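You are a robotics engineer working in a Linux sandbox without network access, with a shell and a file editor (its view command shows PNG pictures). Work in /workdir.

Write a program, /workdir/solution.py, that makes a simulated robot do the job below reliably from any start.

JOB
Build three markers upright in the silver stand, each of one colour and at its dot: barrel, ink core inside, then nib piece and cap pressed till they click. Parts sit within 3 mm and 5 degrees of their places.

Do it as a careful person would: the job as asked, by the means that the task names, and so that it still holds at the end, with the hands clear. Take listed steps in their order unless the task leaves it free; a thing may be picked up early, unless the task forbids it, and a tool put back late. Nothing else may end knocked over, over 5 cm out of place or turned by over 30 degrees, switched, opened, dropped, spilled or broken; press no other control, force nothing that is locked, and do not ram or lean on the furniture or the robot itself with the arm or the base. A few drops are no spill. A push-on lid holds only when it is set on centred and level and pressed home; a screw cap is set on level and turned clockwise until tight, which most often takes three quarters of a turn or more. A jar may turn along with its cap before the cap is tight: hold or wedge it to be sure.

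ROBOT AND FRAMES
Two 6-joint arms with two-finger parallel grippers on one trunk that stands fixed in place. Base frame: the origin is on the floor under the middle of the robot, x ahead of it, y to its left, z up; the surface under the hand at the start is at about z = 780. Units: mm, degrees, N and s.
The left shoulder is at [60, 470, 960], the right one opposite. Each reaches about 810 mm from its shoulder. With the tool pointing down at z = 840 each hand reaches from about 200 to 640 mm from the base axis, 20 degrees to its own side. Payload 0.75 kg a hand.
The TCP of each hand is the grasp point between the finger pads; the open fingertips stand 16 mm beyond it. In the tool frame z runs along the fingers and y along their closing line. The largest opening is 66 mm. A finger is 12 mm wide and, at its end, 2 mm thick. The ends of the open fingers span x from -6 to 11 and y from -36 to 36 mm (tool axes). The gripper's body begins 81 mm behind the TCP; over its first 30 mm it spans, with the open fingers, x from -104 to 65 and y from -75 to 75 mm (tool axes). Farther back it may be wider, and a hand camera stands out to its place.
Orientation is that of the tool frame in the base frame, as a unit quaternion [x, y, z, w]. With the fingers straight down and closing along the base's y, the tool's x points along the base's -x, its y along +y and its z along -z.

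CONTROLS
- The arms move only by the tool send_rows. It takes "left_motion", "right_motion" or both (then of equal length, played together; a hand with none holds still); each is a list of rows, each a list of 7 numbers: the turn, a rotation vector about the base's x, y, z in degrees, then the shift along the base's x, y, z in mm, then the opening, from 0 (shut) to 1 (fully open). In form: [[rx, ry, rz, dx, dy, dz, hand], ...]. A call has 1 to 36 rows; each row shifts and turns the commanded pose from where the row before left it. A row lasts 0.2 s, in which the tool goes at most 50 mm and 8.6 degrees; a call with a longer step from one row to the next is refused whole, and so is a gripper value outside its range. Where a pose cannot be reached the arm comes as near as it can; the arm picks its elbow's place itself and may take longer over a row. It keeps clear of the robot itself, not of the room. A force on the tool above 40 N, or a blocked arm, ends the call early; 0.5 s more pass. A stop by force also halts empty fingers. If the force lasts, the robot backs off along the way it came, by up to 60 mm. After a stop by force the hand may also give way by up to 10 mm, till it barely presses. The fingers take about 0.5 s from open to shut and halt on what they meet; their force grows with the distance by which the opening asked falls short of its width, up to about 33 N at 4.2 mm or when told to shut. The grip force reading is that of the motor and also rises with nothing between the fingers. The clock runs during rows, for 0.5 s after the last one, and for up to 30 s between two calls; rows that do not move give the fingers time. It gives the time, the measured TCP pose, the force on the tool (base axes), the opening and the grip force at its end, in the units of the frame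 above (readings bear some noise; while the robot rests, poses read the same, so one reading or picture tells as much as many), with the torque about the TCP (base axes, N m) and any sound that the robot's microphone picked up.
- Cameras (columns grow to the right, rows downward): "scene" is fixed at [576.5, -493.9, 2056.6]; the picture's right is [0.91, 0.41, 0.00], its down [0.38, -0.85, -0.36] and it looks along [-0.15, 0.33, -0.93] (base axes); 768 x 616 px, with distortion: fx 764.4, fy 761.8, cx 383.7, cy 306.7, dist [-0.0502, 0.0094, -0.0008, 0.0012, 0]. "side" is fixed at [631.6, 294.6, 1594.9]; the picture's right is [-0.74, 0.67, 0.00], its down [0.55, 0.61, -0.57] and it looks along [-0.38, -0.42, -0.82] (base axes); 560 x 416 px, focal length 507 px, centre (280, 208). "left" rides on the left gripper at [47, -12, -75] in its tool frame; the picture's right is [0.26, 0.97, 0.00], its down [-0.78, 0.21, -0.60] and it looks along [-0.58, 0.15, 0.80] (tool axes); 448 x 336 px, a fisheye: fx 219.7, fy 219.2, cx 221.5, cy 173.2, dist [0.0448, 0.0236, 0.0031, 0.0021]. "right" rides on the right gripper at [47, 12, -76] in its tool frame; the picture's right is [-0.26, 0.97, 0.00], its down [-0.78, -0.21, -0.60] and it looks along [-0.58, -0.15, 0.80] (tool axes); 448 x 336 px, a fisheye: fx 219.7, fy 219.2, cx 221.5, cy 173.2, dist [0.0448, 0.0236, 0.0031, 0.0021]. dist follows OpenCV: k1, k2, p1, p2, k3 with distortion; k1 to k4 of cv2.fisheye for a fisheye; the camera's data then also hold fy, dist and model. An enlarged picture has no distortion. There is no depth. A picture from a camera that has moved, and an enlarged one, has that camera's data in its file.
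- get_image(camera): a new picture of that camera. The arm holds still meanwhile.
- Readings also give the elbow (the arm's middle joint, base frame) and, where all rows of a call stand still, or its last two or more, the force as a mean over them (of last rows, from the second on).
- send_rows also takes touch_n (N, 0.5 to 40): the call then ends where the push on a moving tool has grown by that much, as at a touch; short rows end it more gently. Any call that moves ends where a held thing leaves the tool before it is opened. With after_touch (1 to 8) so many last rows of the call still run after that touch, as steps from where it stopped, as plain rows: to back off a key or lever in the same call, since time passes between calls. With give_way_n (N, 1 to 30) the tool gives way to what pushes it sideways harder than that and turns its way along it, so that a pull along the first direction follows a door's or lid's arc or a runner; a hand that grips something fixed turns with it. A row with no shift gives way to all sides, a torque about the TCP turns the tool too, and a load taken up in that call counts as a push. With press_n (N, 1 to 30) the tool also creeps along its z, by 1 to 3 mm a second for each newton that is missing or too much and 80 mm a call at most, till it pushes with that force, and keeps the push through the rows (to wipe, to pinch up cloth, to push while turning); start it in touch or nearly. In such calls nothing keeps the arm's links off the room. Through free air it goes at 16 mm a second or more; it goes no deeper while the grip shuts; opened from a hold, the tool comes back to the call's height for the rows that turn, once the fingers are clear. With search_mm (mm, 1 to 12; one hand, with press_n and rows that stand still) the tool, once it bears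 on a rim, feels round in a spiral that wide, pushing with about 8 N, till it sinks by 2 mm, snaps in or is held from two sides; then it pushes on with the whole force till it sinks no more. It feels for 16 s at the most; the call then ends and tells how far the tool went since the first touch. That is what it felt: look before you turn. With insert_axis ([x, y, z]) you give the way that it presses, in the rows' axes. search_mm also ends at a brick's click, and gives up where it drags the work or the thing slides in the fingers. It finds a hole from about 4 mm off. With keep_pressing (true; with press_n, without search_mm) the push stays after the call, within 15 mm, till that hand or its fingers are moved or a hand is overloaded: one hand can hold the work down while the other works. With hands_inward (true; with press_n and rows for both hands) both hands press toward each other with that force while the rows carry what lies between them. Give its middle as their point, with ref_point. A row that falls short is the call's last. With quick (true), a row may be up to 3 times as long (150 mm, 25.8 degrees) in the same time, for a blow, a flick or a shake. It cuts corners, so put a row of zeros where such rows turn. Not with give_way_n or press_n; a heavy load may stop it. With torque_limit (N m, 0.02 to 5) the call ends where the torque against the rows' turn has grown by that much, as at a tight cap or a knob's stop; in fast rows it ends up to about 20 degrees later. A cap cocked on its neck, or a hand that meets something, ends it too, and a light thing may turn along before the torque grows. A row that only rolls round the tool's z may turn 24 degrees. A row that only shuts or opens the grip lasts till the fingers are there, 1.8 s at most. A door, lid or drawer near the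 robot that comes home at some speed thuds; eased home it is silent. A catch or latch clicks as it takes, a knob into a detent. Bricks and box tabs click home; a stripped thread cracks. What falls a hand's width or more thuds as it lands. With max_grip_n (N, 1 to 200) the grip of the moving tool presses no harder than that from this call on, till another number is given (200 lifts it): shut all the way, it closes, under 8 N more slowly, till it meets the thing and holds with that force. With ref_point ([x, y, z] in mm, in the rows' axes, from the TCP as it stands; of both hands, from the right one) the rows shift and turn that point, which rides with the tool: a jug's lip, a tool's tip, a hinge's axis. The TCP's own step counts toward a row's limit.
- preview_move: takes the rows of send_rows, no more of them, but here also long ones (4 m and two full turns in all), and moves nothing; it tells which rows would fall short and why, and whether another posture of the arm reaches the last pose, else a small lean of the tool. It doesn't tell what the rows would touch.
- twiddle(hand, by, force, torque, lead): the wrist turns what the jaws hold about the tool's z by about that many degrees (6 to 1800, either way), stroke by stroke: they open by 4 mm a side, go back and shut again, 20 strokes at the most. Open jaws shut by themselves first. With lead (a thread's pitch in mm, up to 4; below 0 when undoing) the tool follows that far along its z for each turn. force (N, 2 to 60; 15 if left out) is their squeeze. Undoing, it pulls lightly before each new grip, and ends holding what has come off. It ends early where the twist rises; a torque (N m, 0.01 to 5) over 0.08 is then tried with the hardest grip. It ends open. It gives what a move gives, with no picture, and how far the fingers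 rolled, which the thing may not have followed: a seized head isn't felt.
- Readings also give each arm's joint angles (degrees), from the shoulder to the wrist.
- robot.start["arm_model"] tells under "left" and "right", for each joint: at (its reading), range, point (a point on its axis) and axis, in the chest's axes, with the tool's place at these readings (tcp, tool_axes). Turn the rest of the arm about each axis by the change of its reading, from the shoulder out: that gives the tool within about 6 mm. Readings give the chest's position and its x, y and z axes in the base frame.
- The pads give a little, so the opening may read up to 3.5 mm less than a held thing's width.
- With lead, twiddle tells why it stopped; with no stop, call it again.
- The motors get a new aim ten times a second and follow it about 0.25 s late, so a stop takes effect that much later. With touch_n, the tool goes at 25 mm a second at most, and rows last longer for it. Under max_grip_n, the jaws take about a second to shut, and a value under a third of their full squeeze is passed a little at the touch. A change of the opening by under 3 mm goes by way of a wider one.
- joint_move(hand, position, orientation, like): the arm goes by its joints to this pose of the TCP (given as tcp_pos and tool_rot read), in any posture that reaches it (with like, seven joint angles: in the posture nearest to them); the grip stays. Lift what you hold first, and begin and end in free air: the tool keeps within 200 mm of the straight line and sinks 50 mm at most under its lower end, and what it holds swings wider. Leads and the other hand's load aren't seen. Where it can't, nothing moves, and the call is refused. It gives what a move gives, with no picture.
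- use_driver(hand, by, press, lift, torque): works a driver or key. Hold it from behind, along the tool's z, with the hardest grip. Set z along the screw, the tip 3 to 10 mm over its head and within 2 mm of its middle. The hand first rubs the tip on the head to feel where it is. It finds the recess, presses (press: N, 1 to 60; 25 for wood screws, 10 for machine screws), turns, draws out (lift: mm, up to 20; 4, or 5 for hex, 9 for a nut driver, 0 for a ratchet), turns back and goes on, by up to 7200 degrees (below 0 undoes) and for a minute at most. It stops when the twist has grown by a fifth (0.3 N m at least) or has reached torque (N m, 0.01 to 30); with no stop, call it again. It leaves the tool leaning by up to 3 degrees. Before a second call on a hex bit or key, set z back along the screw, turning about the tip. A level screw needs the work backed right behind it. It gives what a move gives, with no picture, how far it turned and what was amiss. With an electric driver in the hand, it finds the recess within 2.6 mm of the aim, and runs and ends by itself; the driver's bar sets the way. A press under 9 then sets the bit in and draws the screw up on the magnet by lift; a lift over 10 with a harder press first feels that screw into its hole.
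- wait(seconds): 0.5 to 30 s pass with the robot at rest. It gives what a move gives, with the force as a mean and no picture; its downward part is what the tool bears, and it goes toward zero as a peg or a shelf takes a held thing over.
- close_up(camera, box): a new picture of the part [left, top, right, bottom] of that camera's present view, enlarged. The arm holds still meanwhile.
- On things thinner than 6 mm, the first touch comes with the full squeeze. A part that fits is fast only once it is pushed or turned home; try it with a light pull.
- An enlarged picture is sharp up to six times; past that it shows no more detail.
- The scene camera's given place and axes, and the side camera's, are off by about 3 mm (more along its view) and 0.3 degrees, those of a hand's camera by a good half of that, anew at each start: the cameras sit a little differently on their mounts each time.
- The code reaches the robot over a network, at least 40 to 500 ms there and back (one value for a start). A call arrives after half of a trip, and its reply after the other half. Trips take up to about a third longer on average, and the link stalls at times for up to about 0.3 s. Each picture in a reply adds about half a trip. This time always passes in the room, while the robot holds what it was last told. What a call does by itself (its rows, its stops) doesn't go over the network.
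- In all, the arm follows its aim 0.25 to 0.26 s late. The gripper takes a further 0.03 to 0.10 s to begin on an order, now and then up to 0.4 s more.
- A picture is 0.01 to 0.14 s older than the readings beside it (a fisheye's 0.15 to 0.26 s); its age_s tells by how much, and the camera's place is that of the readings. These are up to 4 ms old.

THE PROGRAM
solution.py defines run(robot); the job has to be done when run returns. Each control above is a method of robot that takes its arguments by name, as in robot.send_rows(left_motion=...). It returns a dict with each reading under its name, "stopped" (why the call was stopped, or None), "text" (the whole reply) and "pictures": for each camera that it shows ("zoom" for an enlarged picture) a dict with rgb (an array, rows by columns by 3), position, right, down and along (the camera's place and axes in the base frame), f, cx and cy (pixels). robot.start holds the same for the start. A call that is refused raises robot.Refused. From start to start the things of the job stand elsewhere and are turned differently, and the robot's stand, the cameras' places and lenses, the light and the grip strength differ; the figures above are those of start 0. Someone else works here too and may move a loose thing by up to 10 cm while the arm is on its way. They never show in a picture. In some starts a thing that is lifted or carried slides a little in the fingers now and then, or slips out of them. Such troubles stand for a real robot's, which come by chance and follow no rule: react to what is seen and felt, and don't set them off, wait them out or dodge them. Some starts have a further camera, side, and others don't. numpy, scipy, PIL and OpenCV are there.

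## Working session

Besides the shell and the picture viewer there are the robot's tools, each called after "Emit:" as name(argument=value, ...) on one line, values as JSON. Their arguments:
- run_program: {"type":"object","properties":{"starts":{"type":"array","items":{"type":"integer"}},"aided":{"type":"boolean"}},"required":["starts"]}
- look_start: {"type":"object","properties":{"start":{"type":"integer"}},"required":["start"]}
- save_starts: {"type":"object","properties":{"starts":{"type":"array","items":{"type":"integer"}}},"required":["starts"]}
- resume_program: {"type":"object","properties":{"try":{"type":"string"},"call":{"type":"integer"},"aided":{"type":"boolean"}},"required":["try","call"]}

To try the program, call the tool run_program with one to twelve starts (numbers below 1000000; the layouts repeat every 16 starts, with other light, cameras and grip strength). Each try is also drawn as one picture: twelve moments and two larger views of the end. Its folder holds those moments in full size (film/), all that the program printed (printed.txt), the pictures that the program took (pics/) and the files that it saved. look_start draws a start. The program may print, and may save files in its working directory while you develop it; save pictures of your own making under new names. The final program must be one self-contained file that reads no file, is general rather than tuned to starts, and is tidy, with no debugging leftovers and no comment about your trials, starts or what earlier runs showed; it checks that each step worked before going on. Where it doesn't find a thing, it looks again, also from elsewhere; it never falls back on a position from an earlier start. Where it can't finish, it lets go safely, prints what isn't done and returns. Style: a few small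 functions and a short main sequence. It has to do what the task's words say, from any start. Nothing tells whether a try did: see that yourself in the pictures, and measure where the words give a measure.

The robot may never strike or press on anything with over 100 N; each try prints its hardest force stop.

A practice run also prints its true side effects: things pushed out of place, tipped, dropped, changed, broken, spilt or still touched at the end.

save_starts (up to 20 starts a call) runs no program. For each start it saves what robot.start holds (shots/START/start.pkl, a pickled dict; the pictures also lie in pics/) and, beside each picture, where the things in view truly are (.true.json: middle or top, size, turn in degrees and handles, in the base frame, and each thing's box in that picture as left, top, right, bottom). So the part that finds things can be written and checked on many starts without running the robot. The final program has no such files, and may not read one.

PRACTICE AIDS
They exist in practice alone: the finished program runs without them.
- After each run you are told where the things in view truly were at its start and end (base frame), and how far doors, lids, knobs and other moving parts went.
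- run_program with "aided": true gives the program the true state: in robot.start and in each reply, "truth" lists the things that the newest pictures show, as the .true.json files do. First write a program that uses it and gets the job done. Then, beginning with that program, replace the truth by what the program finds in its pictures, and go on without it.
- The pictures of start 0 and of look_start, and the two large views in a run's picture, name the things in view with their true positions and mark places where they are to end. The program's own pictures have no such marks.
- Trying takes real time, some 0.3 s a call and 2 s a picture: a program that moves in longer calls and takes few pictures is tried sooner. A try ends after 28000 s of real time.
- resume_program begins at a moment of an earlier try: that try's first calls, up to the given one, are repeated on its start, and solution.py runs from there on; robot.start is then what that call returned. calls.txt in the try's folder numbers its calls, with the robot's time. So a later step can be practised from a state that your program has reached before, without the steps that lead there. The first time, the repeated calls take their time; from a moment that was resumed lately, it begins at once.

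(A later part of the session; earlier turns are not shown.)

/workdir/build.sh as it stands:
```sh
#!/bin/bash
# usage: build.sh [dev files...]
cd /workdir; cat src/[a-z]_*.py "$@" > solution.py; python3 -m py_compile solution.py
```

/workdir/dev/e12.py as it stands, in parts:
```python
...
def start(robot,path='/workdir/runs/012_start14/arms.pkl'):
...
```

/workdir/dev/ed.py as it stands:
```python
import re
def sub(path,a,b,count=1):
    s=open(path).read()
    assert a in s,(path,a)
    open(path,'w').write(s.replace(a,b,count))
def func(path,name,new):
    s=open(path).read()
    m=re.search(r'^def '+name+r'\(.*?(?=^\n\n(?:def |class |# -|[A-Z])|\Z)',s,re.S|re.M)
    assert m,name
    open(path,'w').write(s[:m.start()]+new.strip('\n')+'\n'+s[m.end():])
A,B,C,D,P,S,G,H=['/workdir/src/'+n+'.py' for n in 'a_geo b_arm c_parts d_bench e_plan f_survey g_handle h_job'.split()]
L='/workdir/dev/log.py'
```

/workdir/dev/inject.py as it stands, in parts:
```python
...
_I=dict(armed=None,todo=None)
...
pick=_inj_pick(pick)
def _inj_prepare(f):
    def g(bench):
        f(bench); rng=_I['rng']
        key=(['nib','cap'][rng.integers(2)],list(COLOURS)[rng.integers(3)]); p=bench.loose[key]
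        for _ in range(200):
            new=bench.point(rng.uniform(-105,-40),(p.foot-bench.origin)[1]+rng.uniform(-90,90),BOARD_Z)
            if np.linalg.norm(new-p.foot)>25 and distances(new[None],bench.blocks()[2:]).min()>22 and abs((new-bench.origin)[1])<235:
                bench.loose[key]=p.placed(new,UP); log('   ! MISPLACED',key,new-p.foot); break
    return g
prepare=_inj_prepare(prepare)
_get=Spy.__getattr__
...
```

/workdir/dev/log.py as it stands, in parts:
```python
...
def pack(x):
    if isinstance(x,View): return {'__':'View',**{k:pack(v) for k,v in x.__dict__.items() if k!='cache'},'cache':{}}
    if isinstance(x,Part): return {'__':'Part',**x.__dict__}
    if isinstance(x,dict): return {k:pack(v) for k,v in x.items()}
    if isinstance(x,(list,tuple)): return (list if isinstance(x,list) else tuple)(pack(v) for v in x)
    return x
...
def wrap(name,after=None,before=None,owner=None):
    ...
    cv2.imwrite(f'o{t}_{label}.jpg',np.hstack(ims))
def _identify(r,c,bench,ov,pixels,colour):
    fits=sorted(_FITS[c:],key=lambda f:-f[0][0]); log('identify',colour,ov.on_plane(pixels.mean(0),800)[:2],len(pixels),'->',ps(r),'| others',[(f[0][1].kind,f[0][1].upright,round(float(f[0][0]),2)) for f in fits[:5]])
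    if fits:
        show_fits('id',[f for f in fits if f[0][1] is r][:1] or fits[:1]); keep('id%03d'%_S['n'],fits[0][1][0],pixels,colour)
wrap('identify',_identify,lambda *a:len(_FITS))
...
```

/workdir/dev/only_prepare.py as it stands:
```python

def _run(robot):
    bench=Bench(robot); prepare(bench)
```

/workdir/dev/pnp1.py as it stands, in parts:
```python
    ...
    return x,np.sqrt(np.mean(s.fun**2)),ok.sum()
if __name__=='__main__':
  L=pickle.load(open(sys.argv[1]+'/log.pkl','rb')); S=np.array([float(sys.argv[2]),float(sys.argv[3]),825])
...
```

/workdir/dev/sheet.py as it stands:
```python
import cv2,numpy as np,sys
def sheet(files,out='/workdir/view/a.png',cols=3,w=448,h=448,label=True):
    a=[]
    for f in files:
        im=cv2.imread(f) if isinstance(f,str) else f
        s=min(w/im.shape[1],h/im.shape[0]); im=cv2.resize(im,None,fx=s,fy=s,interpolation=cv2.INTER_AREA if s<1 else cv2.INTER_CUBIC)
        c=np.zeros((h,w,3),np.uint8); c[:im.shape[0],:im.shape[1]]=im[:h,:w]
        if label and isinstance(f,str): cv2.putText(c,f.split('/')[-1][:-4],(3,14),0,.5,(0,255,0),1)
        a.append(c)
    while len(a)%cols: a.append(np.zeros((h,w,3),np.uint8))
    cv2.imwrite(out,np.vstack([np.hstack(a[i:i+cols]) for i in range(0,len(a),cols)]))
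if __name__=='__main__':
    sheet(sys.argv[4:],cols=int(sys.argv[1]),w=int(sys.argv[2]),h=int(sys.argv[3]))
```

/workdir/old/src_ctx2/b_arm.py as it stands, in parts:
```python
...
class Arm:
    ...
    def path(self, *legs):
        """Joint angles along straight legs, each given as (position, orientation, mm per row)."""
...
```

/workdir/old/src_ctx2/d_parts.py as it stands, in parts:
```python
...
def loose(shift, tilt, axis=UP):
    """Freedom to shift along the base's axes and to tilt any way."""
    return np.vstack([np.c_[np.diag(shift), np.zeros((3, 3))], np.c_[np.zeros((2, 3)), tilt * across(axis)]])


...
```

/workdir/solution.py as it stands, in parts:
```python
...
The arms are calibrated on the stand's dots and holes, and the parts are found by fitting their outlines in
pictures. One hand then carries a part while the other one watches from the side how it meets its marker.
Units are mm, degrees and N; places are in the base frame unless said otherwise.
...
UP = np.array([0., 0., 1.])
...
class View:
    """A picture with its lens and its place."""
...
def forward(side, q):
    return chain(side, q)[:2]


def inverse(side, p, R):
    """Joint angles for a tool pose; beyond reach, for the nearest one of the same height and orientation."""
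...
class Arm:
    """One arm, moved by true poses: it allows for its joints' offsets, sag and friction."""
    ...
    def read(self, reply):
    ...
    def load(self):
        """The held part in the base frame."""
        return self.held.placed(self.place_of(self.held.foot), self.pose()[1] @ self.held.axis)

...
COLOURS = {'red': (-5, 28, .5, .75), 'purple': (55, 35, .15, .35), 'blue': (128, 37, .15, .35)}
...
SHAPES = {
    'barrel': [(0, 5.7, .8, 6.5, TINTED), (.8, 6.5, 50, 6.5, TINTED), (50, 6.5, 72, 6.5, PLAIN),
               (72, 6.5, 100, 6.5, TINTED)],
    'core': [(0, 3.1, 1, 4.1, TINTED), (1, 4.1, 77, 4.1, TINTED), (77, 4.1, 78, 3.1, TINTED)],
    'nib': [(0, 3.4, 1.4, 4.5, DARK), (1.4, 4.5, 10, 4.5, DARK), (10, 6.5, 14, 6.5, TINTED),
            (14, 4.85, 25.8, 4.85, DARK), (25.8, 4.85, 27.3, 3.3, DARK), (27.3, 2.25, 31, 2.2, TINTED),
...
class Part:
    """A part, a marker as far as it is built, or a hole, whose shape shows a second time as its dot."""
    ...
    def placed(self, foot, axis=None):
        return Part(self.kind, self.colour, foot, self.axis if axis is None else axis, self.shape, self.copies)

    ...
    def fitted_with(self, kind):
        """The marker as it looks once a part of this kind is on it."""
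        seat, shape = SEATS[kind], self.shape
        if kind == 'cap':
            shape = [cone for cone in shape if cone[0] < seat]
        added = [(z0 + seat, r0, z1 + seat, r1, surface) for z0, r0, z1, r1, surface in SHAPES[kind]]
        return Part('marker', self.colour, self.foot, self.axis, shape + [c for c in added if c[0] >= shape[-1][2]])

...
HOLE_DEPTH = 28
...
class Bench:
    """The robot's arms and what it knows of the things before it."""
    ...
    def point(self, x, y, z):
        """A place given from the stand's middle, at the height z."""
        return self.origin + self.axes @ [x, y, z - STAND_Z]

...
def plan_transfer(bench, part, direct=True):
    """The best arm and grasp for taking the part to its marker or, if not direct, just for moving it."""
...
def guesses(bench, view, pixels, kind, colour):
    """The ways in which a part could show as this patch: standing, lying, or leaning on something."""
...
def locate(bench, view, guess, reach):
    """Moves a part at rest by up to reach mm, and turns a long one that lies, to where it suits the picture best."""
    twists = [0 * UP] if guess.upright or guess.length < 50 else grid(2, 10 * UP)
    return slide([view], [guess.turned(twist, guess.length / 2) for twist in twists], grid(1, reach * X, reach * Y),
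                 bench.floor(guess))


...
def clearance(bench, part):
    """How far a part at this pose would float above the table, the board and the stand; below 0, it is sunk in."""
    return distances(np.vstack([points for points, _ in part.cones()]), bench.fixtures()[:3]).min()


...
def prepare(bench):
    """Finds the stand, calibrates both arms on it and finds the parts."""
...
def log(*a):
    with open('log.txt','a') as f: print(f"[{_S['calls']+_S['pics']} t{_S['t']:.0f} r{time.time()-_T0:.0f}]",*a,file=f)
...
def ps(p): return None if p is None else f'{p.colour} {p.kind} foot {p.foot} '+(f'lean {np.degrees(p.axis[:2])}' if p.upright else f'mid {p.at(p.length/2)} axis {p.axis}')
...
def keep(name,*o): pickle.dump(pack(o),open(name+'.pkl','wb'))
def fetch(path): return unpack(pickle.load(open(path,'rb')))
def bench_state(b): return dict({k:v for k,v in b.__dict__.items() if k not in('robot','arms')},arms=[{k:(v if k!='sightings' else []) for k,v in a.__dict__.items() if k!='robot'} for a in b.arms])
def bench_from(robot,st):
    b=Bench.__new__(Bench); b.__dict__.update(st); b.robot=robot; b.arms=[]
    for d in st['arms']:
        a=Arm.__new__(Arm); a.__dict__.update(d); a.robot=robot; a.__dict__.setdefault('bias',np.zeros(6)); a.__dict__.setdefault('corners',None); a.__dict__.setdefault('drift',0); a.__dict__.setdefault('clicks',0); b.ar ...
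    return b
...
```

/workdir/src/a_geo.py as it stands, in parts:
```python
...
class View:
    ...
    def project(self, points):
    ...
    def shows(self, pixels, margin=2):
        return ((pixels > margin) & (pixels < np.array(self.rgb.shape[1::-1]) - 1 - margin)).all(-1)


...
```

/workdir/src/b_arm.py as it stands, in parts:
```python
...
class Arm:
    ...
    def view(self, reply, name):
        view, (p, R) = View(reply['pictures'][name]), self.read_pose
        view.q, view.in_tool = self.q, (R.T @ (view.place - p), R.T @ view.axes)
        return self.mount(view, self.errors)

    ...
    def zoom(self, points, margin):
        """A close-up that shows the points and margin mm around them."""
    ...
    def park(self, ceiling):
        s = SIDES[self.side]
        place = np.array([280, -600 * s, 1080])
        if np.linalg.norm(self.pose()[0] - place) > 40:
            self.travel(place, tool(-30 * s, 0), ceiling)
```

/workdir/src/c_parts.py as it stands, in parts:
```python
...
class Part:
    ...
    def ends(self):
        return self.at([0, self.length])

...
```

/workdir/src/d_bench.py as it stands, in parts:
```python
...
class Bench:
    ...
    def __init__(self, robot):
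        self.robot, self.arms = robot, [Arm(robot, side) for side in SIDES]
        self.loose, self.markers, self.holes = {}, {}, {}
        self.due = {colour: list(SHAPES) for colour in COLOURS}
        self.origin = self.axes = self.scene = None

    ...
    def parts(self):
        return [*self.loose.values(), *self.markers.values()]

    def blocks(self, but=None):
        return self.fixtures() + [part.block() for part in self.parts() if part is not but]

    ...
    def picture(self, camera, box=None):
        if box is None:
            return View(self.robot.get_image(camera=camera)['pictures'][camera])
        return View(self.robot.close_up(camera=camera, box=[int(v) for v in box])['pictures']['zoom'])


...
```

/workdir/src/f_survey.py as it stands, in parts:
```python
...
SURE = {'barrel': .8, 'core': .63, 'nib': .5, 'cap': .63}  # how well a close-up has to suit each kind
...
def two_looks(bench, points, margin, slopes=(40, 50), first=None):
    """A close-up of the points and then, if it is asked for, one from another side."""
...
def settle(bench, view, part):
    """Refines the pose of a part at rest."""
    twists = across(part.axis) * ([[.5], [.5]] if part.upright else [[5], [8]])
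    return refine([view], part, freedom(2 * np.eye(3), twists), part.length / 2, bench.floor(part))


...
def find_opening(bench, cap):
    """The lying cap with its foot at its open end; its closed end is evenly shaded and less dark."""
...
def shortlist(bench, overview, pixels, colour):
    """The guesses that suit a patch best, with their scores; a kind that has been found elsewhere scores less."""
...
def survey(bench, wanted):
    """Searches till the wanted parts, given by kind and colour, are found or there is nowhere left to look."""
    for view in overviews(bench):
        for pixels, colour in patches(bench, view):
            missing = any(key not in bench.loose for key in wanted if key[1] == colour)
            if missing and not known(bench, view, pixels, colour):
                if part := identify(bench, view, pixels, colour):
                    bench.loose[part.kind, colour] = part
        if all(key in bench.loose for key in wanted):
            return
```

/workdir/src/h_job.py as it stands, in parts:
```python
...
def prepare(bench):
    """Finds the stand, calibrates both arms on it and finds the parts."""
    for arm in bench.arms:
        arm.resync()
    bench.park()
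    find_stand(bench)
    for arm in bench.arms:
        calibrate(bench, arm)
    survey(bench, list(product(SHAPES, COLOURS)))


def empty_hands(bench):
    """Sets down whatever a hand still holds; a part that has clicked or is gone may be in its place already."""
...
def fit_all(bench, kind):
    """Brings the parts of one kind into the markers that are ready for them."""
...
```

```bash
cd /workdir && W=250 ./lg 047_start92348 | head -12; cat > dev/p5.py <<'E'
import sys,glob,os,time
exec(open('/workdir/solution.py').read()); os.chdir('/tmp')
f=sorted(glob.glob('/workdir/runs/047_start92348/state*.pkl'))[-1]
b=bench_from(None,fetch(f)[0]); p=b.loose['cap','blue']; print(ps(p),clearance(b,p), 'corner',b.point(-115,-250,791))
for k in list(b.loose):
    if k!=('cap','blue'): del b.loose[k]
for c in COLOURS:
    m=Part('barrel',c,b.holes[c]-HOLE_DEPTH*UP).fitted_with('nib')
    b.markers[c]=m if c=='blue' else m.fitted_with('cap')
for dz in (0,-1,-2,-3,-4,-5,2):
    q=b.loose['cap','blue']=p.placed(p.foot+dz*UP)
    print(dz,[ (round(pl.cost,1),pl.grasp and pl.grasp.axis, pl.grasp and pl.grasp.foot) for d in (True,False) for pl in [plan_transfer(b,q,d)]])
E
python3 dev/p5.py
```

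```text
[6 t15 r19] stand [512.82 -48.97 825.] -.3336755828446627 {'red': array([521.14, 5.98, 825.]), 'purple': array([520.82, -49.02, 825.]), 'blue': array([520.5 , -104.02, 825.])}
[20 t59 r67] cal left [.4 -.28 .77 .09 .75 1.96 -0. .03 -.06 -.12 -.2 0. 6.49 3.31 2.52 5.55 .15 -1.3 -.28 -.12 -.23] [.11, .15, .16, .15, .14, .14, .15] tips [.21 -.15 -.13 .03]
[37 t122 r134] cal right [-1.12 -.23 .18 2.78 -1.32 -1.57 -0. .01 -.09 -.16 -.03 -0. -9.93 .75 -1.17 .55 .77 -.48 .08 -.33 .11] [.08, .14, .11, .12, .12, .08, .12] tips [-.01 .06 -0. -.14]
[44 t130 r155] mosaic 001
[48 t145 r167] fit 002 end 1.00 blue cap foot [366.29 -317.58 791.08] mid [380.81 -307.82 790.95] axis [.83 .56 -.01] moved [-.95 .13 1.97] TRUE [387.0, -308.0, 787.0] tilt 90
[48 t145 r167] end shades [81. 83. 87.] 185.5
[48 t145 r167] identify blue [383.58 -302.66] 1774 -> blue cap foot [396.18 -298.03 789.86] mid [381.71 -307.87 789.48] axis [-.83 -.56 -.02] | others [('cap', False_, 1.0), ('cap', False_, 1.0), ('cap', False_, 1.0), ('cap', True_, .69), ('barrel', 
[48 t145 r167] fit 003 id 1.00 blue cap foot [395.75 -298.43 788.98] mid [381.25 -308.23 789.25] axis [-.83 -.56 .01] moved [-1.61 -1.16 1.98] TRUE [387.0, -308.0, 787.0] tilt 90
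[50 t150 r173] identify red [560.21 -277.03] 813 -> red core foot [550.59 -271.61 792.2] lean [-.05 .12] | others [('core', True_, 1.0), ('cap', True_, .3), ('nib', False_, .3), ('barrel', True_, .26), ('barrel', True_, .25)]
[50 t150 r173] fit 004 id 1.00 red core foot [550.59 -271.61 792.2] lean [-.05 .12] moved [-.58 -.53 1.2] TRUE [555.0, -272.0, 830.0] tilt 0
[52 t155 r178] identify red [420.75 -98.96] 704 -> red cap foot [419.36 -98.57 791.01] lean [-0. .12] | others [('cap', True_, 1.0), ('barrel', True_, .42), ('barrel', True_, .41), ('nib', False_, .32), ('core', True_, .27)]
[52 t155 r178] fit 005 id 1.00 red cap foot [419.36 -98.57 789.7] lean [-0. .12] moved [.76 .69 -1.3] TRUE [421.0, -101.0, 808.0] tilt 0
blue cap foot [ 396.18 -298.03  789.86] mid [ 381.71 -307.87  789.48] axis [-0.83 -0.56 -0.02] 0.06240709220993779 corner [ 396.36 -298.3   791.  ]
0 [(np.float64(14.0), array([ 0.99,  0.  , -0.13]), array([-17.98,   0.  ,  13.33])), (np.float64(12.4), array([ 0.99,  0.  , -0.13]), array([-5.59,  0.  , 11.7 ]))]
-1 [(np.float64(15.1), array([ 0.99,  0.  , -0.13]), array([-17.98,   0.  ,  13.33])), (np.float64(13.4), array([ 0.99,  0.  , -0.13]), array([-5.59,  0.  , 11.7 ]))]
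-2 [(np.float64(16.0), array([ 0.99,  0.  , -0.13]), array([-17.66,   0.  ,  15.79])), (np.float64(14.5), array([ 0.99,  0.  , -0.13]), array([-5.26,  0.  , 14.15]))]
-3 [(np.float64(17.0), array([ 0.99,  0.  , -0.13]), array([-17.66,   0.  ,  15.79])), (np.float64(15.4), array([ 0.99,  0.  , -0.13]), array([-5.26,  0.  , 14.15]))]
-4 [(np.float64(18.2), array([ 0.99,  0.  , -0.13]), array([-17.66,   0.  ,  15.79])), (np.float64(16.5), array([ 0.99,  0.  , -0.13]), array([-5.26,  0.  , 14.15]))]
-5 [(np.float64(19.6), array([ 0.99,  0.  , -0.13]), array([-17.66,   0.  ,  15.79])), (np.float64(17.9), array([ 0.99,  0.  , -0.13]), array([-5.26,  0.  , 14.15]))]
2 [(np.float64(12.0), array([ 0.99,  0.  , -0.13]), array([-18.3 ,   0.  ,  10.87])), (np.float64(10.3), array([ 0.99,  0.  , -0.13]), array([-5.91,  0.  ,  9.24]))]
```

```bash
cd /workdir && cat runs/046_start92348/pics/065_zoom.json; echo; cat > dev/replay.py <<'E'
# offline replay of prepare() on the pictures of a tidy run; readings are derived from each picture's camera pose
import sys,glob,os,time,json,pickle
from PIL import Image
exec(open('/workdir/solution.py').read()); os.makedirs('/tmp/replay',exist_ok=True); os.chdir('/tmp/replay')
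if os.path.exists('log.txt'): os.remove('log.txt')
def load_pic(f):
    j=json.load(open(f[:-4]+'.json')); j['rgb']=np.array(Image.open(f).convert('RGB')); return j
class Fake:
    class Refused(Exception): pass
    def __init__(s,run,start):
        fs=sorted(glob.glob(f'/workdir/runs/{run}/pics/*.png')); s.files=[f for f in fs if '/000_' not in f]
        s.start=pickle.load(open(f'/workdir/shots/{start}/start.pkl','rb')); s.arms={}
    def pic(s,camera,name):
        f=s.files.pop(0); p=load_pic(f); s.last=f
        if camera in s.arms:
            a=s.arms[camera]; v=View(p); R=v.axes@a.camera.in_tool[1].T; u,_,w=np.linalg.svd(R); R=u@w; pos=v.place-R@a.camera.in_tool[0]
            want=a.q; a.read_pose=(pos,R); a.q=inverse(camera,pos,R)
            if np.abs(a.q-want).max()>3: print('  differs',f[-13:],np.round(a.q-want))
        return {'pictures':{name:p}}
    def get_image(s,camera): return s.pic(camera,camera)
    def close_up(s,camera,box): return s.pic(camera,'zoom')
def _follow(s,path,free=True): s.q=path[-1]; s.read_pose=forward(s.side,s.q)
Arm.follow=_follow; Arm.resync=lambda s:None
def replay(run,start):
    r=Fake(run,start); b=Bench(r); r.arms={a.side:a for a in b.arms}; prepare(b); return b
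if __name__=='__main__':
    b=replay(sys.argv[1],sys.argv[2]); keep('/tmp/replay/final',bench_state(b))
    for k,p in b.loose.items(): print(ps(p))
E
ls shots | tr '\n' ' '
```

```text
{"position": [222.2, -396.2, 1000.1], "right": [-0.2261, 0.9738, -0.024], "down": [0.7421, 0.1881, 0.6433], "along": [0.631, 0.1276, -0.7652], "f": 953.6, "cx": 106.2, "cy": 345.0, "age_s": 0.224}
0 1 10 101 102 103 104 105 106 107 108 109 11 110 111 112 113 114 115 116 117 118 119 12 120 13 14 15 16 160012 160015 1603 1611 19 2 27 3 31 4 5 6 7 8 9 
```

Emit:
save_starts(starts=[92348])

```text
shots/92348: start.pkl, pics/000_scene.true.json, pics/000_right.true.json, pics/000_left.true.json, pics/000_side.true.json
```

```bash
cd /workdir && ./build.sh dev/log.py && time python3 dev/replay.py 046_start92348 92348; grep -E "stand|cal |blue cap|end" /tmp/replay/log.txt | cut -c1-330
```

```text
  differs /106_zoom.png [ 0.  3. -5. -0.  2.  0.]
blue cap foot [565.26  80.48 797.13] lean [ 0.1  -0.09]
red core foot [ 550.63 -271.54  791.54] lean [-0.1   0.19]
red cap foot [419.2  -97.91 791.02] lean [0.07 0.14]
purple cap foot [ 368.76 -187.23  780.1 ] lean [ 0.2  -0.12]
purple core foot [ 551.1  -167.76  791.8 ] lean [-0.12  0.13]
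blue core foot [ 550.23 -220.16  792.14] lean [-0.13  0.16]
purple nib foot [450.28 -20.46 791.  ] lean [-0.01 -0.02]
red barrel foot [553.78 121.55 791.02] lean [ 0.2 -0.1]
purple barrel foot [554.14 173.54 791.04] lean [ 0.31 -0.24]
red nib foot [485.72 200.3  791.53] lean [0.38 0.03]
blue nib foot [390.37  87.77 781.54] lean [ 0.3  -0.61]
blue barrel foot [553.53  69.61 791.26] lean [ 0.05 -0.01]
[0 t0 r0] stand [512.82 -48.97 825.  ] -0.3336755828446627 {'red': array([521.14,   5.98, 825.  ]), 'purple': array([520.82, -49.02, 825.  ]), 'blue': array([ 520.5 , -104.02,  825.  ])}
[0 t0 r3] cal left [ 0.44 -0.27  0.42  0.12  0.73  1.91  0.    0.02  0.01 -0.2  -0.07  0.    6.73  3.71  1.86  5.43  0.14 -1.33 -0.29 -0.05 -0.24] [0.14, 0.13, 0.15, 0.11, 0.16, 0.12, 0.14] tips [ 0.13 -0.16 -0.15  0.03]
[0 t0 r6] cal right [ -1.21  -0.06  -0.51   2.76  -1.18  -1.67   0.    -0.01   0.03  -0.07  -0.03   0.   -10.73   1.43  -1.73   0.48   0.75  -0.52   0.1   -0.27   0.09] [0.11, 0.08, 0.09, 0.08, 0.1, 0.1, 0.06] tips [ 0.    0.08 -0.   -0.08]
[0 t0 r10]    fit 002 end 1.00 blue cap foot [ 365.84 -317.31  790.6 ] mid [ 380.39 -307.57  790.35] axis [ 0.83  0.56 -0.01] moved [-1.06 -0.26  1.29] 
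[0 t0 r10]    end shades [81. 84. 87.] 186.0
[0 t0 r10] identify blue [ 383.59 -302.65] 1773 -> blue cap foot [ 395.87 -297.39  789.59] mid [ 381.39 -307.22  789.45] axis [-0.83 -0.56 -0.01] | others [('cap', np.False_, 1.0), ('cap', np.False_, 1.0), ('cap', np.False_, 1.0), ('cap', np.True_, 0.38), ('barrel', np.False_, 0.28)]
[0 t0 r10]    fit 003 id 1.00 blue cap foot [ 395.14 -297.95  789.14] mid [ 380.64 -307.74  789.48] axis [-0.83 -0.56  0.02] moved [-2.23 -1.67  2.14] 
[0 t0 r21] identify blue [573.7   87.26] 503 -> blue cap foot [565.26  80.48 797.13] lean [ 0.1  -0.09] | others [('cap', np.True_, 0.7), ('nib', np.False_, 0.4), ('nib', np.False_, 0.38), ('nib', np.False_, 0.31), ('nib', np.False_, 0.29)]
[0 t0 r21]    fit 012 id 0.70 blue cap foot [565.26  80.48 797.13] lean [ 0.1  -0.09] moved [-4.57 -3.16  6.13] 
real	0m27.266s
user	0m27.144s
sys	0m0.468s
```

```bash
cd /workdir && grep -E "identify" /tmp/replay/log.txt | cut -c1-300 | tail -7; python3 - <<'E'
import cv2,glob
m=cv2.imread(glob.glob('/tmp/replay/mos001.jpg')[0]); print(m.shape)
cv2.imwrite('/tmp/replay/crop.jpg',cv2.resize(m[100:500,100:700],None,fx=1.2,fy=1.2))
E
python3 dev/sheet.py 3 672 672 /tmp/replay/o012_id.jpg /tmp/replay/crop.jpg $(ls /tmp/replay/o0*_id.jpg | tail -1)
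```

```text
[0 t0 r17] identify purple [450.7  -21.97] 253 -> purple nib foot [450.28 -20.46 791.  ] lean [-0.01 -0.02] | others [('nib', np.True_, 0.89), ('cap', np.True_, 0.31), ('nib', np.False_, 0.22), ('nib', np.False_, 0.2), ('barrel', np.False_, 0.2)]
[0 t0 r18] identify red [571.49 140.63] 1157 -> red barrel foot [553.78 121.55 791.02] lean [ 0.2 -0.1] | others [('barrel', np.True_, 0.99), ('barrel', np.True_, 0.98), ('cap', np.False_, 0.21), ('cap', np.False_, 0.21), ('cap', np.False_, 0.19)]
[0 t0 r20] identify purple [572.94 198.2 ] 930 -> purple barrel foot [554.14 173.54 791.04] lean [ 0.31 -0.24] | others [('barrel', np.True_, 0.99), ('core', np.True_, 0.29)]
[0 t0 r21] identify blue [573.7   87.26] 503 -> blue cap foot [565.26  80.48 797.13] lean [ 0.1  -0.09] | others [('cap', np.True_, 0.7), ('nib', np.False_, 0.4), ('nib', np.False_, 0.38), ('nib', np.False_, 0.31), ('nib', np.False_, 0.29)]
[0 t0 r23] identify red [485.6  196.65] 287 -> red nib foot [485.72 200.3  791.53] lean [0.38 0.03] | others [('nib', np.True_, 0.92), ('nib', np.True_, 0.89), ('nib', np.False_, 0.5), ('nib', np.False_, 0.26), ('nib', np.False_, 0.22)]
[0 t0 r25] identify blue [391.44  80.44] 154 -> blue nib foot [390.37  87.77 781.54] lean [ 0.3  -0.61] | others [('nib', np.True_, 0.86), ('nib', np.False_, 0.25), ('nib', np.False_, 0.2), ('nib', np.True_, 0.18), ('nib', np.False_, 0.16)]
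[0 t0 r27] identify blue [579.52  41.8 ] 430 -> blue barrel foot [553.53  69.61 791.26] lean [ 0.05 -0.01] | others [('barrel', np.True_, 0.98), ('cap', np.True_, 0.71), ('barrel', np.False_, 0.49), ('barrel', np.False_, 0.47), ('cap', np.False_, 0.45)]
(740, 1600, 3)
```

View /workdir/view/a.png

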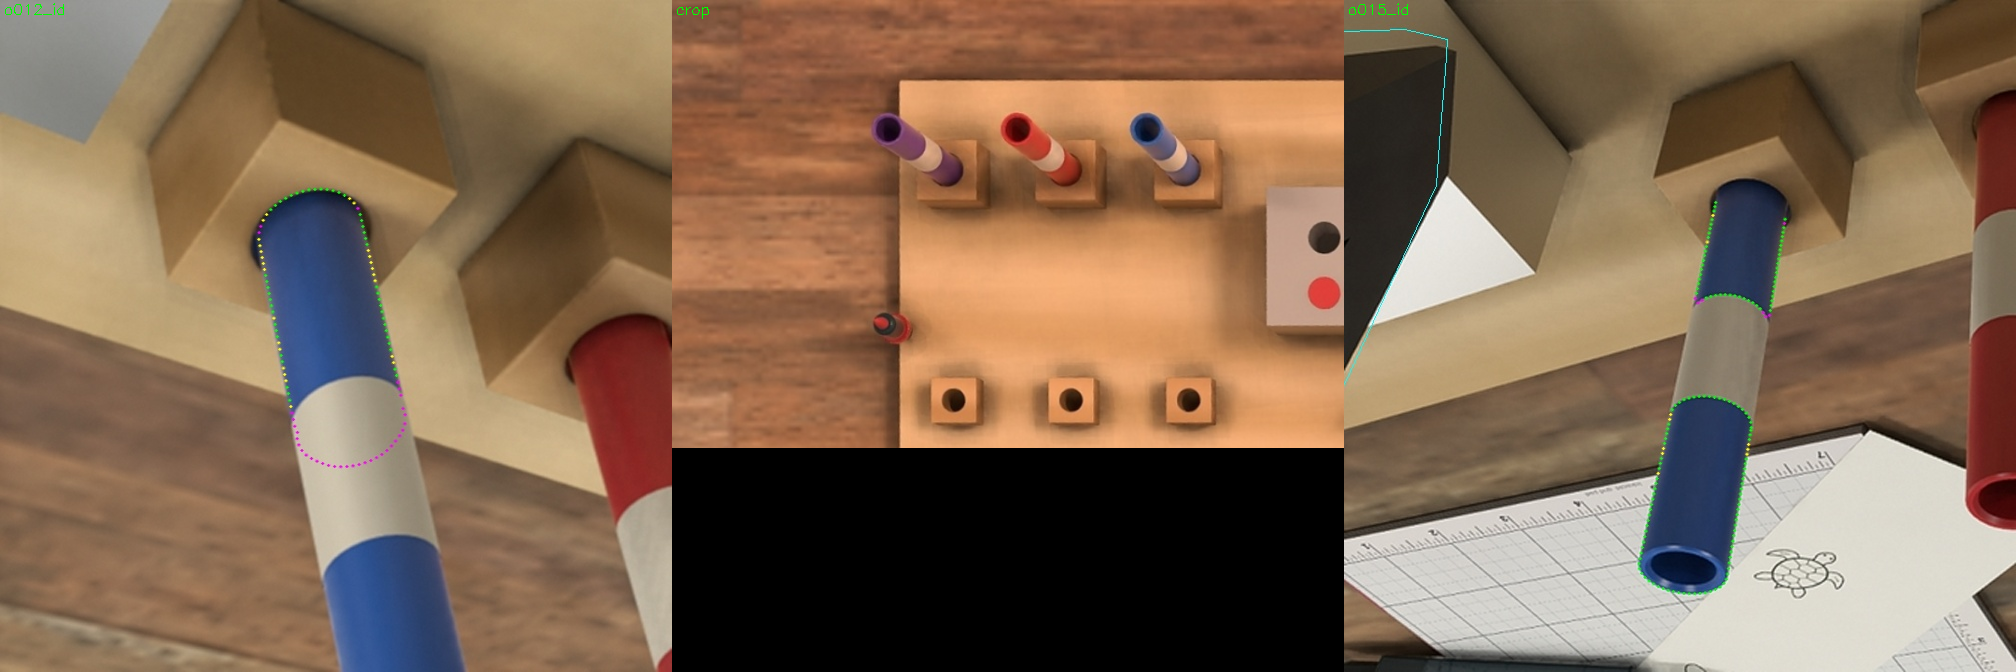

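```bash
cd /workdir && cat dev/t7.py; cat > /tmp/q.py <<'E'
import sys,glob,os,time
exec(open('/workdir/solution.py').read()); os.chdir('/tmp/replay')
ov,st=fetch('mos001.pkl'); b=bench_from(None,st)
for n in ('012','015'):
    v,px,c=fetch(f'id{n}.pkl')
    fits=[]
    for kind in SHAPES:
        for g in guesses(b,ov,px,kind,c):
            s,g=locate(b,ov,g,8); fits.append((round(s,2),kind,bool(g.upright),round(g.foot[2])))
    print(n,len(fits),sorted(fits,reverse=True)[:20])
E
python3 /tmp/q.py; python3 - <<'E'
import glob,re,collections
import numpy as np
d=collections.defaultdict(list)
for f in glob.glob('/workdir/runs/04[0-5]_*/log.txt'):
    n=0
    for l in open(f):
        if 'survey done' in l: break
        m=re.search(r'fit \d+ id ([\d.]+) (\w+) (\w+) foot .*?(lean|mid)',l)
        if m: d[m.group(3),m.group(4)].append(float(m.group(1)))
for k,v in d.items(): print(k,len(v),np.round(sorted(v)[:8],2),np.median(v))
E
```

```text
# regression of identify() on every logged patch of a run (initial survey and later ones)
import sys,glob,os,json,re,time
exec(open('/workdir/solution.py').read()); os.chdir('/tmp')
show_fits=lambda *a:None; keep=lambda *a:None
find_opening=lambda b,c:c
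for run in sys.argv[1:]:
    d=glob.glob(f'/workdir/runs/{run}*')[0]; out=[]; t0=time.time()
    truth={m[1]:m[2] for m in re.finditer(r'fit (\d+) id .*TRUE (.*)',open(d+'/log.txt').read())}
    for f in sorted(glob.glob(d+'/id*.pkl')):
        n=f[-7:-4]; mf=[m for m in sorted(glob.glob(d+'/mos*.pkl')) if m[-7:-4]<n][-1]
        mos,st=fetch(mf); b=bench_from(None,st)
        v,pixels,colour=fetch(f); s,old=fetch(f.replace('/id','/f').replace('.pkl','_id.pkl'))[0][0][0]
        if np.linalg.norm(mos.on_plane(pixels.mean(0),800)[:2]-old.at(old.length/2)[:2])>60: continue
        two_looks=lambda *a:[v]
        p=identify(b,mos,pixels,colour); sc=[f[0][0] for f in _FITS if p and f[0][1].axis is p.axis]; _FITS.clear()
        same=p and p.kind==old.kind and np.linalg.norm(p.at(p.length/2)-old.at(old.length/2))<2 and abs(p.axis@old.axis)>.99 and (p.kind in('cap','core') or p.axis@old.axis>0)
        if same: out.append('=')
        elif p or s>.63: out.append(f"\n   {n} was {s:.2f} {old} {old.at(old.length/2).round()} {old.axis} now "+(f"{sc[0]:.2f} {p} {p.at(p.length/2).round()} {p.axis}" if p else 'None')+f" {truth.get(n,'')}\n  ")
        else: out.append('-')
    print(run,'%.0fs'%(time.time()-t0),*out,flush=True)
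012 32 [(np.float64(0.74), 'nib', True, 791), (np.float64(0.54), 'cap', True, 791), (np.float64(0.51), 'nib', False, 820), (np.float64(0.49), 'nib', False, 819), (np.float64(0.49), 'core', True, 791), (np.float64(0.46), 'barrel', True, 791), (np.float64(0.43), 'nib', False, 810), (np.float64(0.43), 'nib', False, 809), (np.float64(0.41), 'cap', False, 824), (np.float64(0.41), 'cap', False, 822), (np.float64(0.39), 'nib', False, 799), (np.float64(0.38), 'cap', False, 808), (np.float64(0.38), 'cap', False, 806), (np.float64(0.33), 'nib', False, 799), (np.float64(0.32), 'nib', False, 799), (np.float64(0.32), 'cap', False, 798), (np.float64(0.32), 'barrel', True, 791), (np.float64(0.28), 'nib', False, 799), (np.float64(0.27), 'cap', False, 798), (np.float64(0.22), 'barrel', False, 788)]
015 17 [(np.float64(0.0), 'nib', True, 780), (np.float64(0.0), 'nib', False, 788), (np.float64(0.0), 'nib', False, 788), (np.float64(0.0), 'nib', False, 788), (np.float64(0.0), 'nib', False, 788), (np.float64(0.0), 'core', True, 780), (np.float64(0.0), 'core', False, 784), (np.float64(0.0), 'core', False, 784), (np.float64(0.0), 'cap', True, 780), (np.float64(0.0), 'cap', False, 787), (np.float64(0.0), 'cap', False, 787), (np.float64(0.0), 'barrel', True, 780), (np.float64(0.0), 'barrel', True, 780), (np.float64(0.0), 'barrel', False, 786), (np.float64(0.0), 'barrel', False, 786), (np.float64(0.0), 'barrel', False, 786), (np.float64(0.0), 'barrel', False, 786)]
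('barrel', 'lean') 138 [0.93 0.94 0.94 0.94 0.94 0.95 0.95 0.95] 0.98
('cap', 'lean') 129 [0.78 0.8  0.81 0.81 0.88 0.89 0.91 0.91] 1.0
('core', 'lean') 138 [0.96 0.96 1.   1.   1.   1.   1.   1.  ] 1.0
('nib', 'lean') 134 [0.17 0.24 0.37 0.65 0.69 0.7  0.7  0.71] 0.82
('cap', 'mid') 9 [0.82 0.82 0.82 1.   1.   1.   1.   1.  ] 1.0
('nib', 'mid') 7 [0.75 0.75 0.75 0.76 0.78 0.8  0.87] 0.76
```

```bash
cd /workdir && awk 'NR>=288 && NR<=345 {printf "%s:%s(%.1f) ", $1, substr($4,1,5), $2-p} {p=$2}' runs/046_start123455/calls.txt; echo; ls runs/046_start123455/pics/*.png | tail -22 | xargs -n1 basename | tr '\n' ' '; python3 dev/sheet.py 5 400 400 $(ls runs/046_start123455/pics/*.png | tail -28 | head -15)
```

```text
288:send_(2.5) 289:send_(1.8) 290:send_(1.5) 291:send_(2.7) 292:send_(6.6) 293:send_(6.2) 294:close(0.2) 295:close(0.3) 296:send_(3.3) 297:send_(2.2) 298:close(0.2) 299:close(0.3) 300:send_(2.3) 301:send_(1.3) 302:send_(1.3) 303:send_(1.3) 304:send_(1.2) 305:send_(1.8) 306:send_(2.5) 307:close(0.2) 308:send_(7.0) 309:send_(6.9) 310:close(0.2) 311:send_(2.5) 312:send_(2.5) 313:send_(2.0) 314:send_(1.0) 315:joint(1.0) 316:joint(0.8) 317:send_(9.3) 318:send_(2.3) 319:send_(2.9) 320:send_(1.7) 321:send_(1.5) 322:send_(1.5) 323:send_(5.7) 324:send_(6.7) 325:close(0.4) 326:close(0.5) 327:close(0.4) 328:close(0.4) 329:close(0.5) 330:close(0.4) 331:send_(6.9) 332:close(0.2) 333:send_(5.5) 334:close(0.2) 335:send_(2.0) 336:send_(2.5) 337:send_(2.0) 338:send_(1.5) 339:send_(2.7) 340:send_(5.5) 341:send_(6.4) 342:close(0.2) 343:close(0.3) 344:send_(3.5) 345:send_(2.3) 
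345_zoom.png 353_zoom.png 357_zoom.png 373_zoom.png 374_zoom.png 375_zoom.png 376_zoom.png 377_zoom.png 378_zoom.png 380_zoom.png 382_zoom.png 390_zoom.png 391_zoom.png 395_zoom.png 396_zoom.png 403_zoom.png 406_zoom.png 415_zoom.png 416_zoom.png 421_zoom.png 422_zoom.png 429_zoom.png 
```

View /workdir/view/a.png

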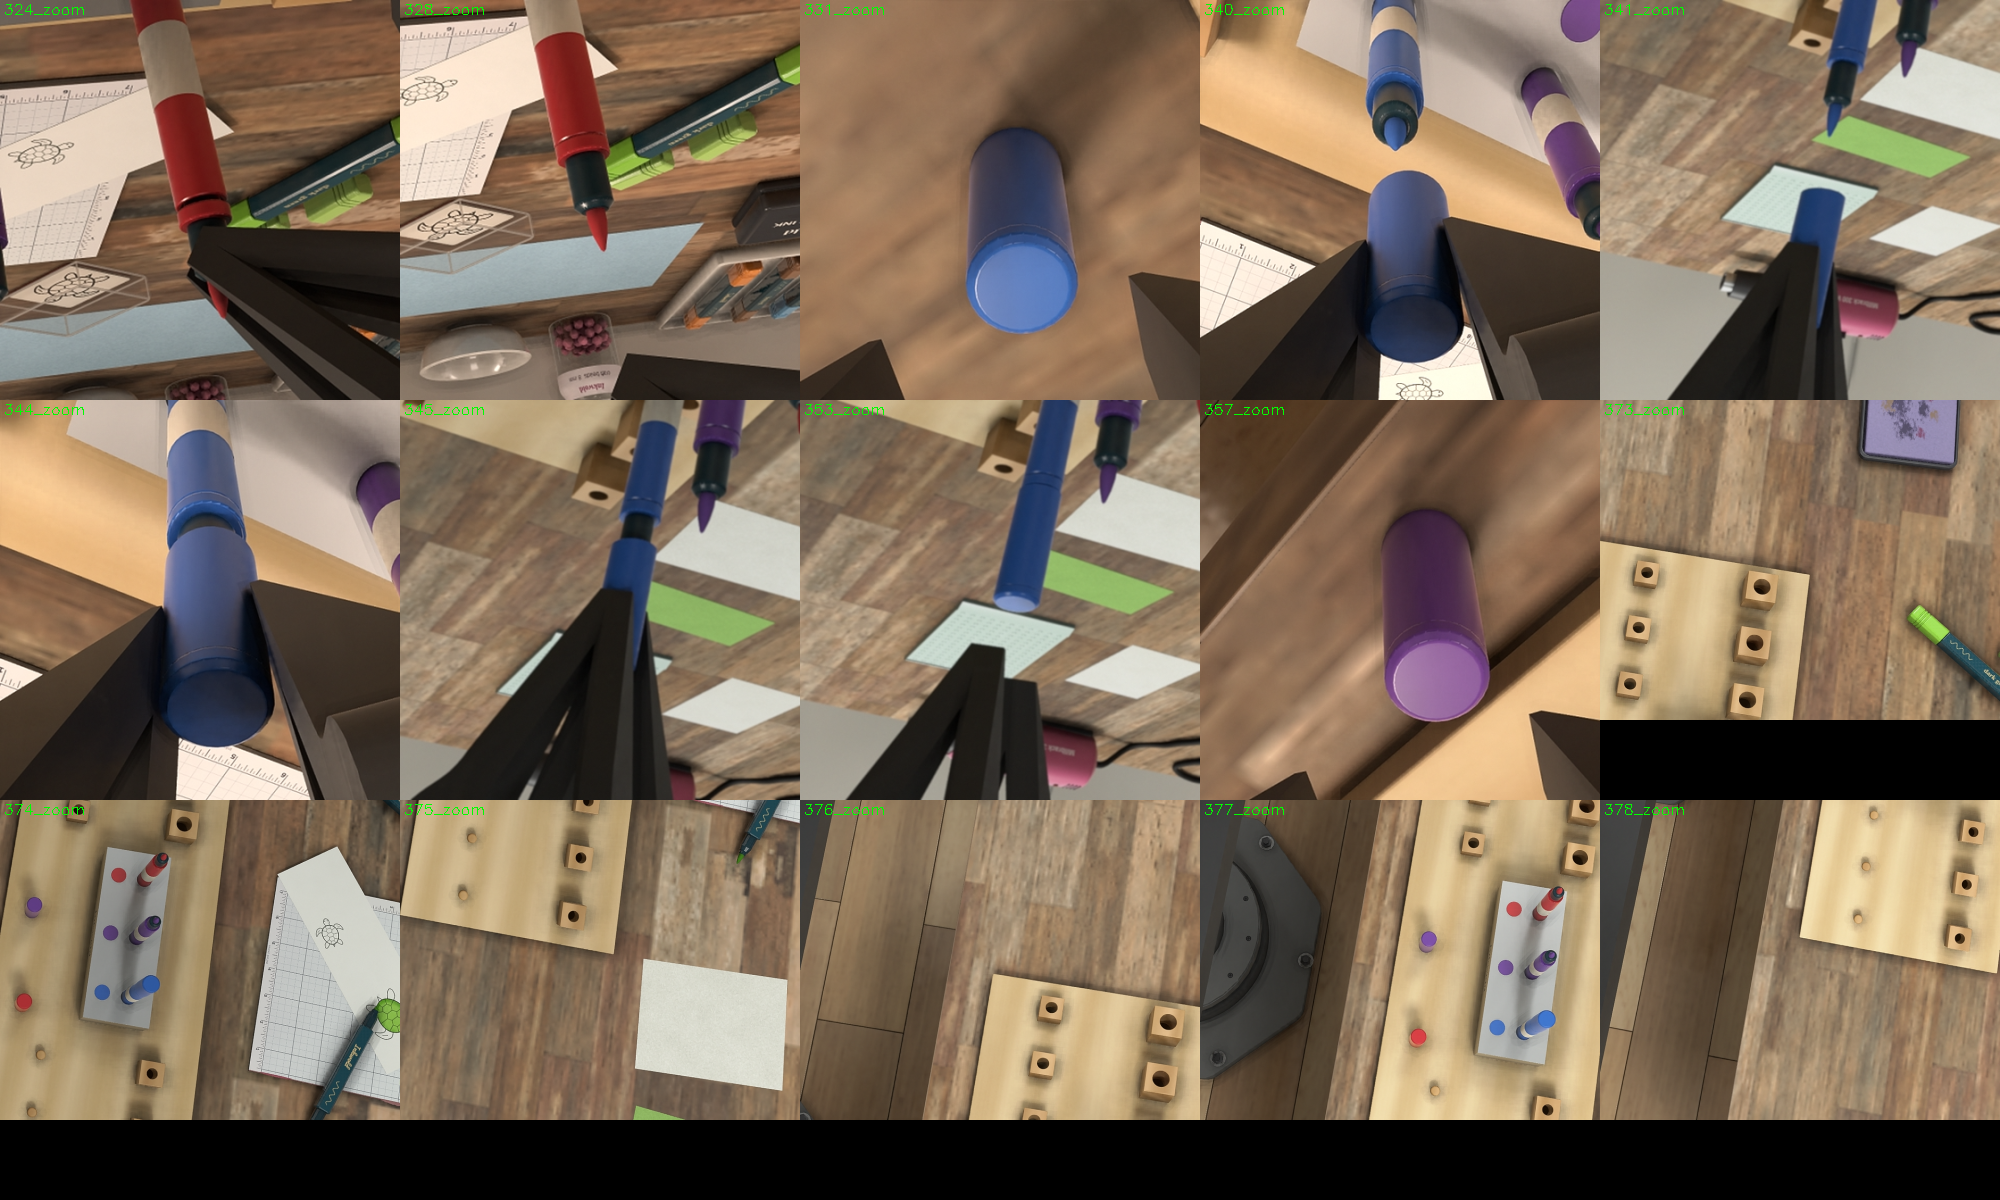

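```bash
cd /workdir && python3 - <<'E'
exec(open('dev/ed.py').read())
sub(B,"""        view.q, view.in_tool = self.q, (R.T @ (view.place - p), R.T @ view.axes)""",
"""        view.arm, view.q, view.in_tool = self, self.q, (R.T @ (view.place - p), R.T @ view.axes)""")
sub(D,"self.loose, self.markers, self.holes = {}, {}, {}","self.loose, self.scores, self.markers, self.holes = {}, {}, {}, {}")
sub(D,'''    def blocks(self, but=None):''','''    def note(self, part, score):
        """Notes where a loose part is, unless it has been seen more clearly elsewhere."""
        key = part.kind, part.colour
        if key not in self.loose or score > self.scores[key] - .1:
            self.loose[key], self.scores[key] = part, score

    def blocks(self, but=None):''')
func(S,'identify','''
def best_fit(bench, close, ranked):
    """The guess that suits a close-up best, and its score; long guesses are tried in a wider picture."""
    wide, fits = close.arm.zoom(np.vstack([guess.ends() for _, guess in ranked]), 22), []
    for prior, guess in ranked:
        view = close if close.shows(close.project(guess.ends()), 40).all() else wide
        score, guess = locate(bench, view, guess, 6)
        if score > .15 and view.shows(view.project(guess.ends())).all():
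            score, part = settle(bench, view, guess)
            fits.append((prior + 3 * score - abs(clearance(bench, part)) / 12, score, part))
    return max(fits, key=lambda fit: fit[0], default=(0, 0, None))[1:]


def identify(bench, overview, pixels, colour):
    """Finds out with a hand's camera which part a patch is and just how it rests, and notes it."""
    ranked = shortlist(bench, overview, pixels, colour)
    if not ranked or ranked[0][0] < .2:
        return
    for view in two_looks(bench, np.vstack([guess.ends() for _, guess in ranked[:3]]), 22):
        score, part = best_fit(bench, view, ranked)
        if score < .2:
            return
        if score > SURE[part.kind]:
            part = part.placed(part.foot - min(0, clearance(bench, part)) * UP)
            return bench.note(find_opening(bench, part) if part.kind == 'cap' and not part.upright else part, score)
''')
sub(S,'''                if part := identify(bench, view, pixels, colour):
                    bench.loose[part.kind, colour] = part
''','''                identify(bench, view, pixels, colour)
''')
sub(H,'''    """Finds the stand, calibrates both arms on it and finds the parts."""''','''    """Finds the stand and calibrates both arms on it."""''')
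sub(H,'''    survey(bench, list(product(SHAPES, COLOURS)))
''','')
func(H,'run','''
def build(bench):
    """Looks afresh for the parts that the markers lack, and fits them kind by kind."""
    if lacking := [(kind, colour) for colour, due in bench.due.items() for kind in due]:
        bench.loose.clear()
        survey(bench, lacking)
        for kind in SHAPES:
            fit_all(bench, kind)


def run(robot):
    bench = Bench(robot)
    try:
        prepare(bench)
        for _ in range(3):  # the later rounds are for parts that were hidden, mistaken or hemmed in
            build(bench)
    except Trouble as trouble:
        print(f'Giving up: {trouble}.')
    with suppress(Trouble):
        empty_hands(bench)
        bench.park()
    for colour, due in bench.due.items():
        if due:
            print(f'Not done: the {colour} marker lacks its {", ".join(due)}.')
''')
# logger
sub(L,"if k!='cache'},'cache':{}}","if k not in('cache','arm')},'cache':{}}")
sub(L,'''def _identify(r,c,bench,ov,pixels,colour):
''','''def _note(r,c,bench,part,score): _S['noted']=part; (bench.loose[part.kind,part.colour] is part) or log('   ! NOT NOTED',part,score)
wrap('note',_note,owner=Bench)
def _identify(r,c,bench,ov,pixels,colour):
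    r=_S.pop('noted',None)
''')
sub(L,"[f for f in fits if f[0][1] is r][:1]","[f for f in fits if r and f[0][1].axis is r.axis][:1]")
sub('dev/inject.py','''def _inj_prepare(f):
    def g(bench):
        f(bench); rng=_I['rng']
''','''def _inj_prepare(f):
    def g(bench,wanted):
        f(bench,wanted); rng=_I['rng']
        if len(wanted)<12 or _I.get('moved'): return
        _I['moved']=True
''')
sub('dev/inject.py','prepare=_inj_prepare(prepare)','survey=_inj_prepare(survey)')
sub('dev/only_prepare.py','prepare(bench)','prepare(bench); survey(bench,list(product(SHAPES,COLOURS)))')
E
./build.sh dev/log.py dev/only_prepare.py; awk 'length>120{print FILENAME": "FNR}' src/*.py; cat dev/brief.py
```

```text
# one line per part from a run's log
import sys,glob,re
for d in sorted(glob.glob(f'/workdir/runs/{sys.argv[1]}*')):
    print('==',d.split('/')[-1]); line=''; ids=[]
    for l in open(d+'/log.txt'):
        l=re.sub(r'\s+',' ',l).replace('[ ','[').replace(' ]',']'); m=re.match(r'\[(\d+) t(\d+) r\d+\] (.*)',l)
        if not m: continue
        t,s=m[2],m[3].strip(); f=lambda p:(re.search(p,s) or [0,'?'])[1]
        if s.startswith('cal '): print(' cal',s.split()[1],'res',f(r'\] (\[.*?\]) tips').replace('0.','.'),'shift',[round(float(x)) for x in f(r'(?:left|right) \[(.*?)\]').split()[12:15]])
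        elif s.startswith('identify'): ids.append('None' if '-> None' in s else f(r'-> \w+ (\w+)')+('~' if ' mid ' in s else '')+f(r"others \[\('\w+', [\w.]+, ([\d.]+)").lstrip('0'))
        elif s.startswith('end shades'): ids.append(s)
        elif s.startswith('survey done'): print(' ids',' '.join(ids),s[11:]); ids=[]
        elif s.startswith('PICK'):
            if line: print(line)
            line=f" {m[1]} t{t} {s.split()[1][0].upper()} c{f(r'cost ([-.0-9]+)')} {'MOVE ' if 'MOVE' in s else ''}{f(r'(\w+ \w+) foot')}{'~' if ' mid ' in s else ''} g{f(r'grasp tilt (-?[0-9]+)')}"
        elif re.match(r'fit \d+ pick',s): line+=' s'+s.split()[3].lstrip('0')
        elif s.startswith('line_up'): line+=' u'+s.split()[1]
        elif s.startswith('lower'): line+=' l'+s.split()[4]
        elif s.startswith('picked'): line+=' gap'+f(r'gap ([\d.]+)')+' |'
        elif s.startswith('own sees'): line+=' m'+f(r'score ([\d.]+)').lstrip('0')+'/%.0f'%max(abs(float(x)) for x in f(r'watcher shift \[(.*?)\]').split())+'/%.0f'%max(abs(float(x)) for x in f(r'change \[(.*?)\]').split())
        elif s.startswith('check'): line+=' k'+f(r'score ([\d.]+)').lstrip('0')
        elif s.startswith('entered'): line+=' NO' if 'None' in s else ' in'
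        elif s.startswith('press'): line+=' p'+s.split()[1]
        elif s.startswith('seated'): line+='' if 'True' in s else ' UNSEATED'
        elif s.startswith('!'): line+=' '+s[2:].replace('send_rows ','').replace('heard: ','').strip()[:90]
        elif re.match(r'fit \d+ ok',s): line+=' ok'+s.split()[3].lstrip('0')+'/'+f(r'moved \[\S+ \S+ (\S+)\]')
        elif s.startswith(('TROUBLE','REFUSED','put down')): line+=' '+s[:100]
    print(line)
```

```bash
cd /workdir && ./build.sh dev/log.py
```

```text
(no output)
```

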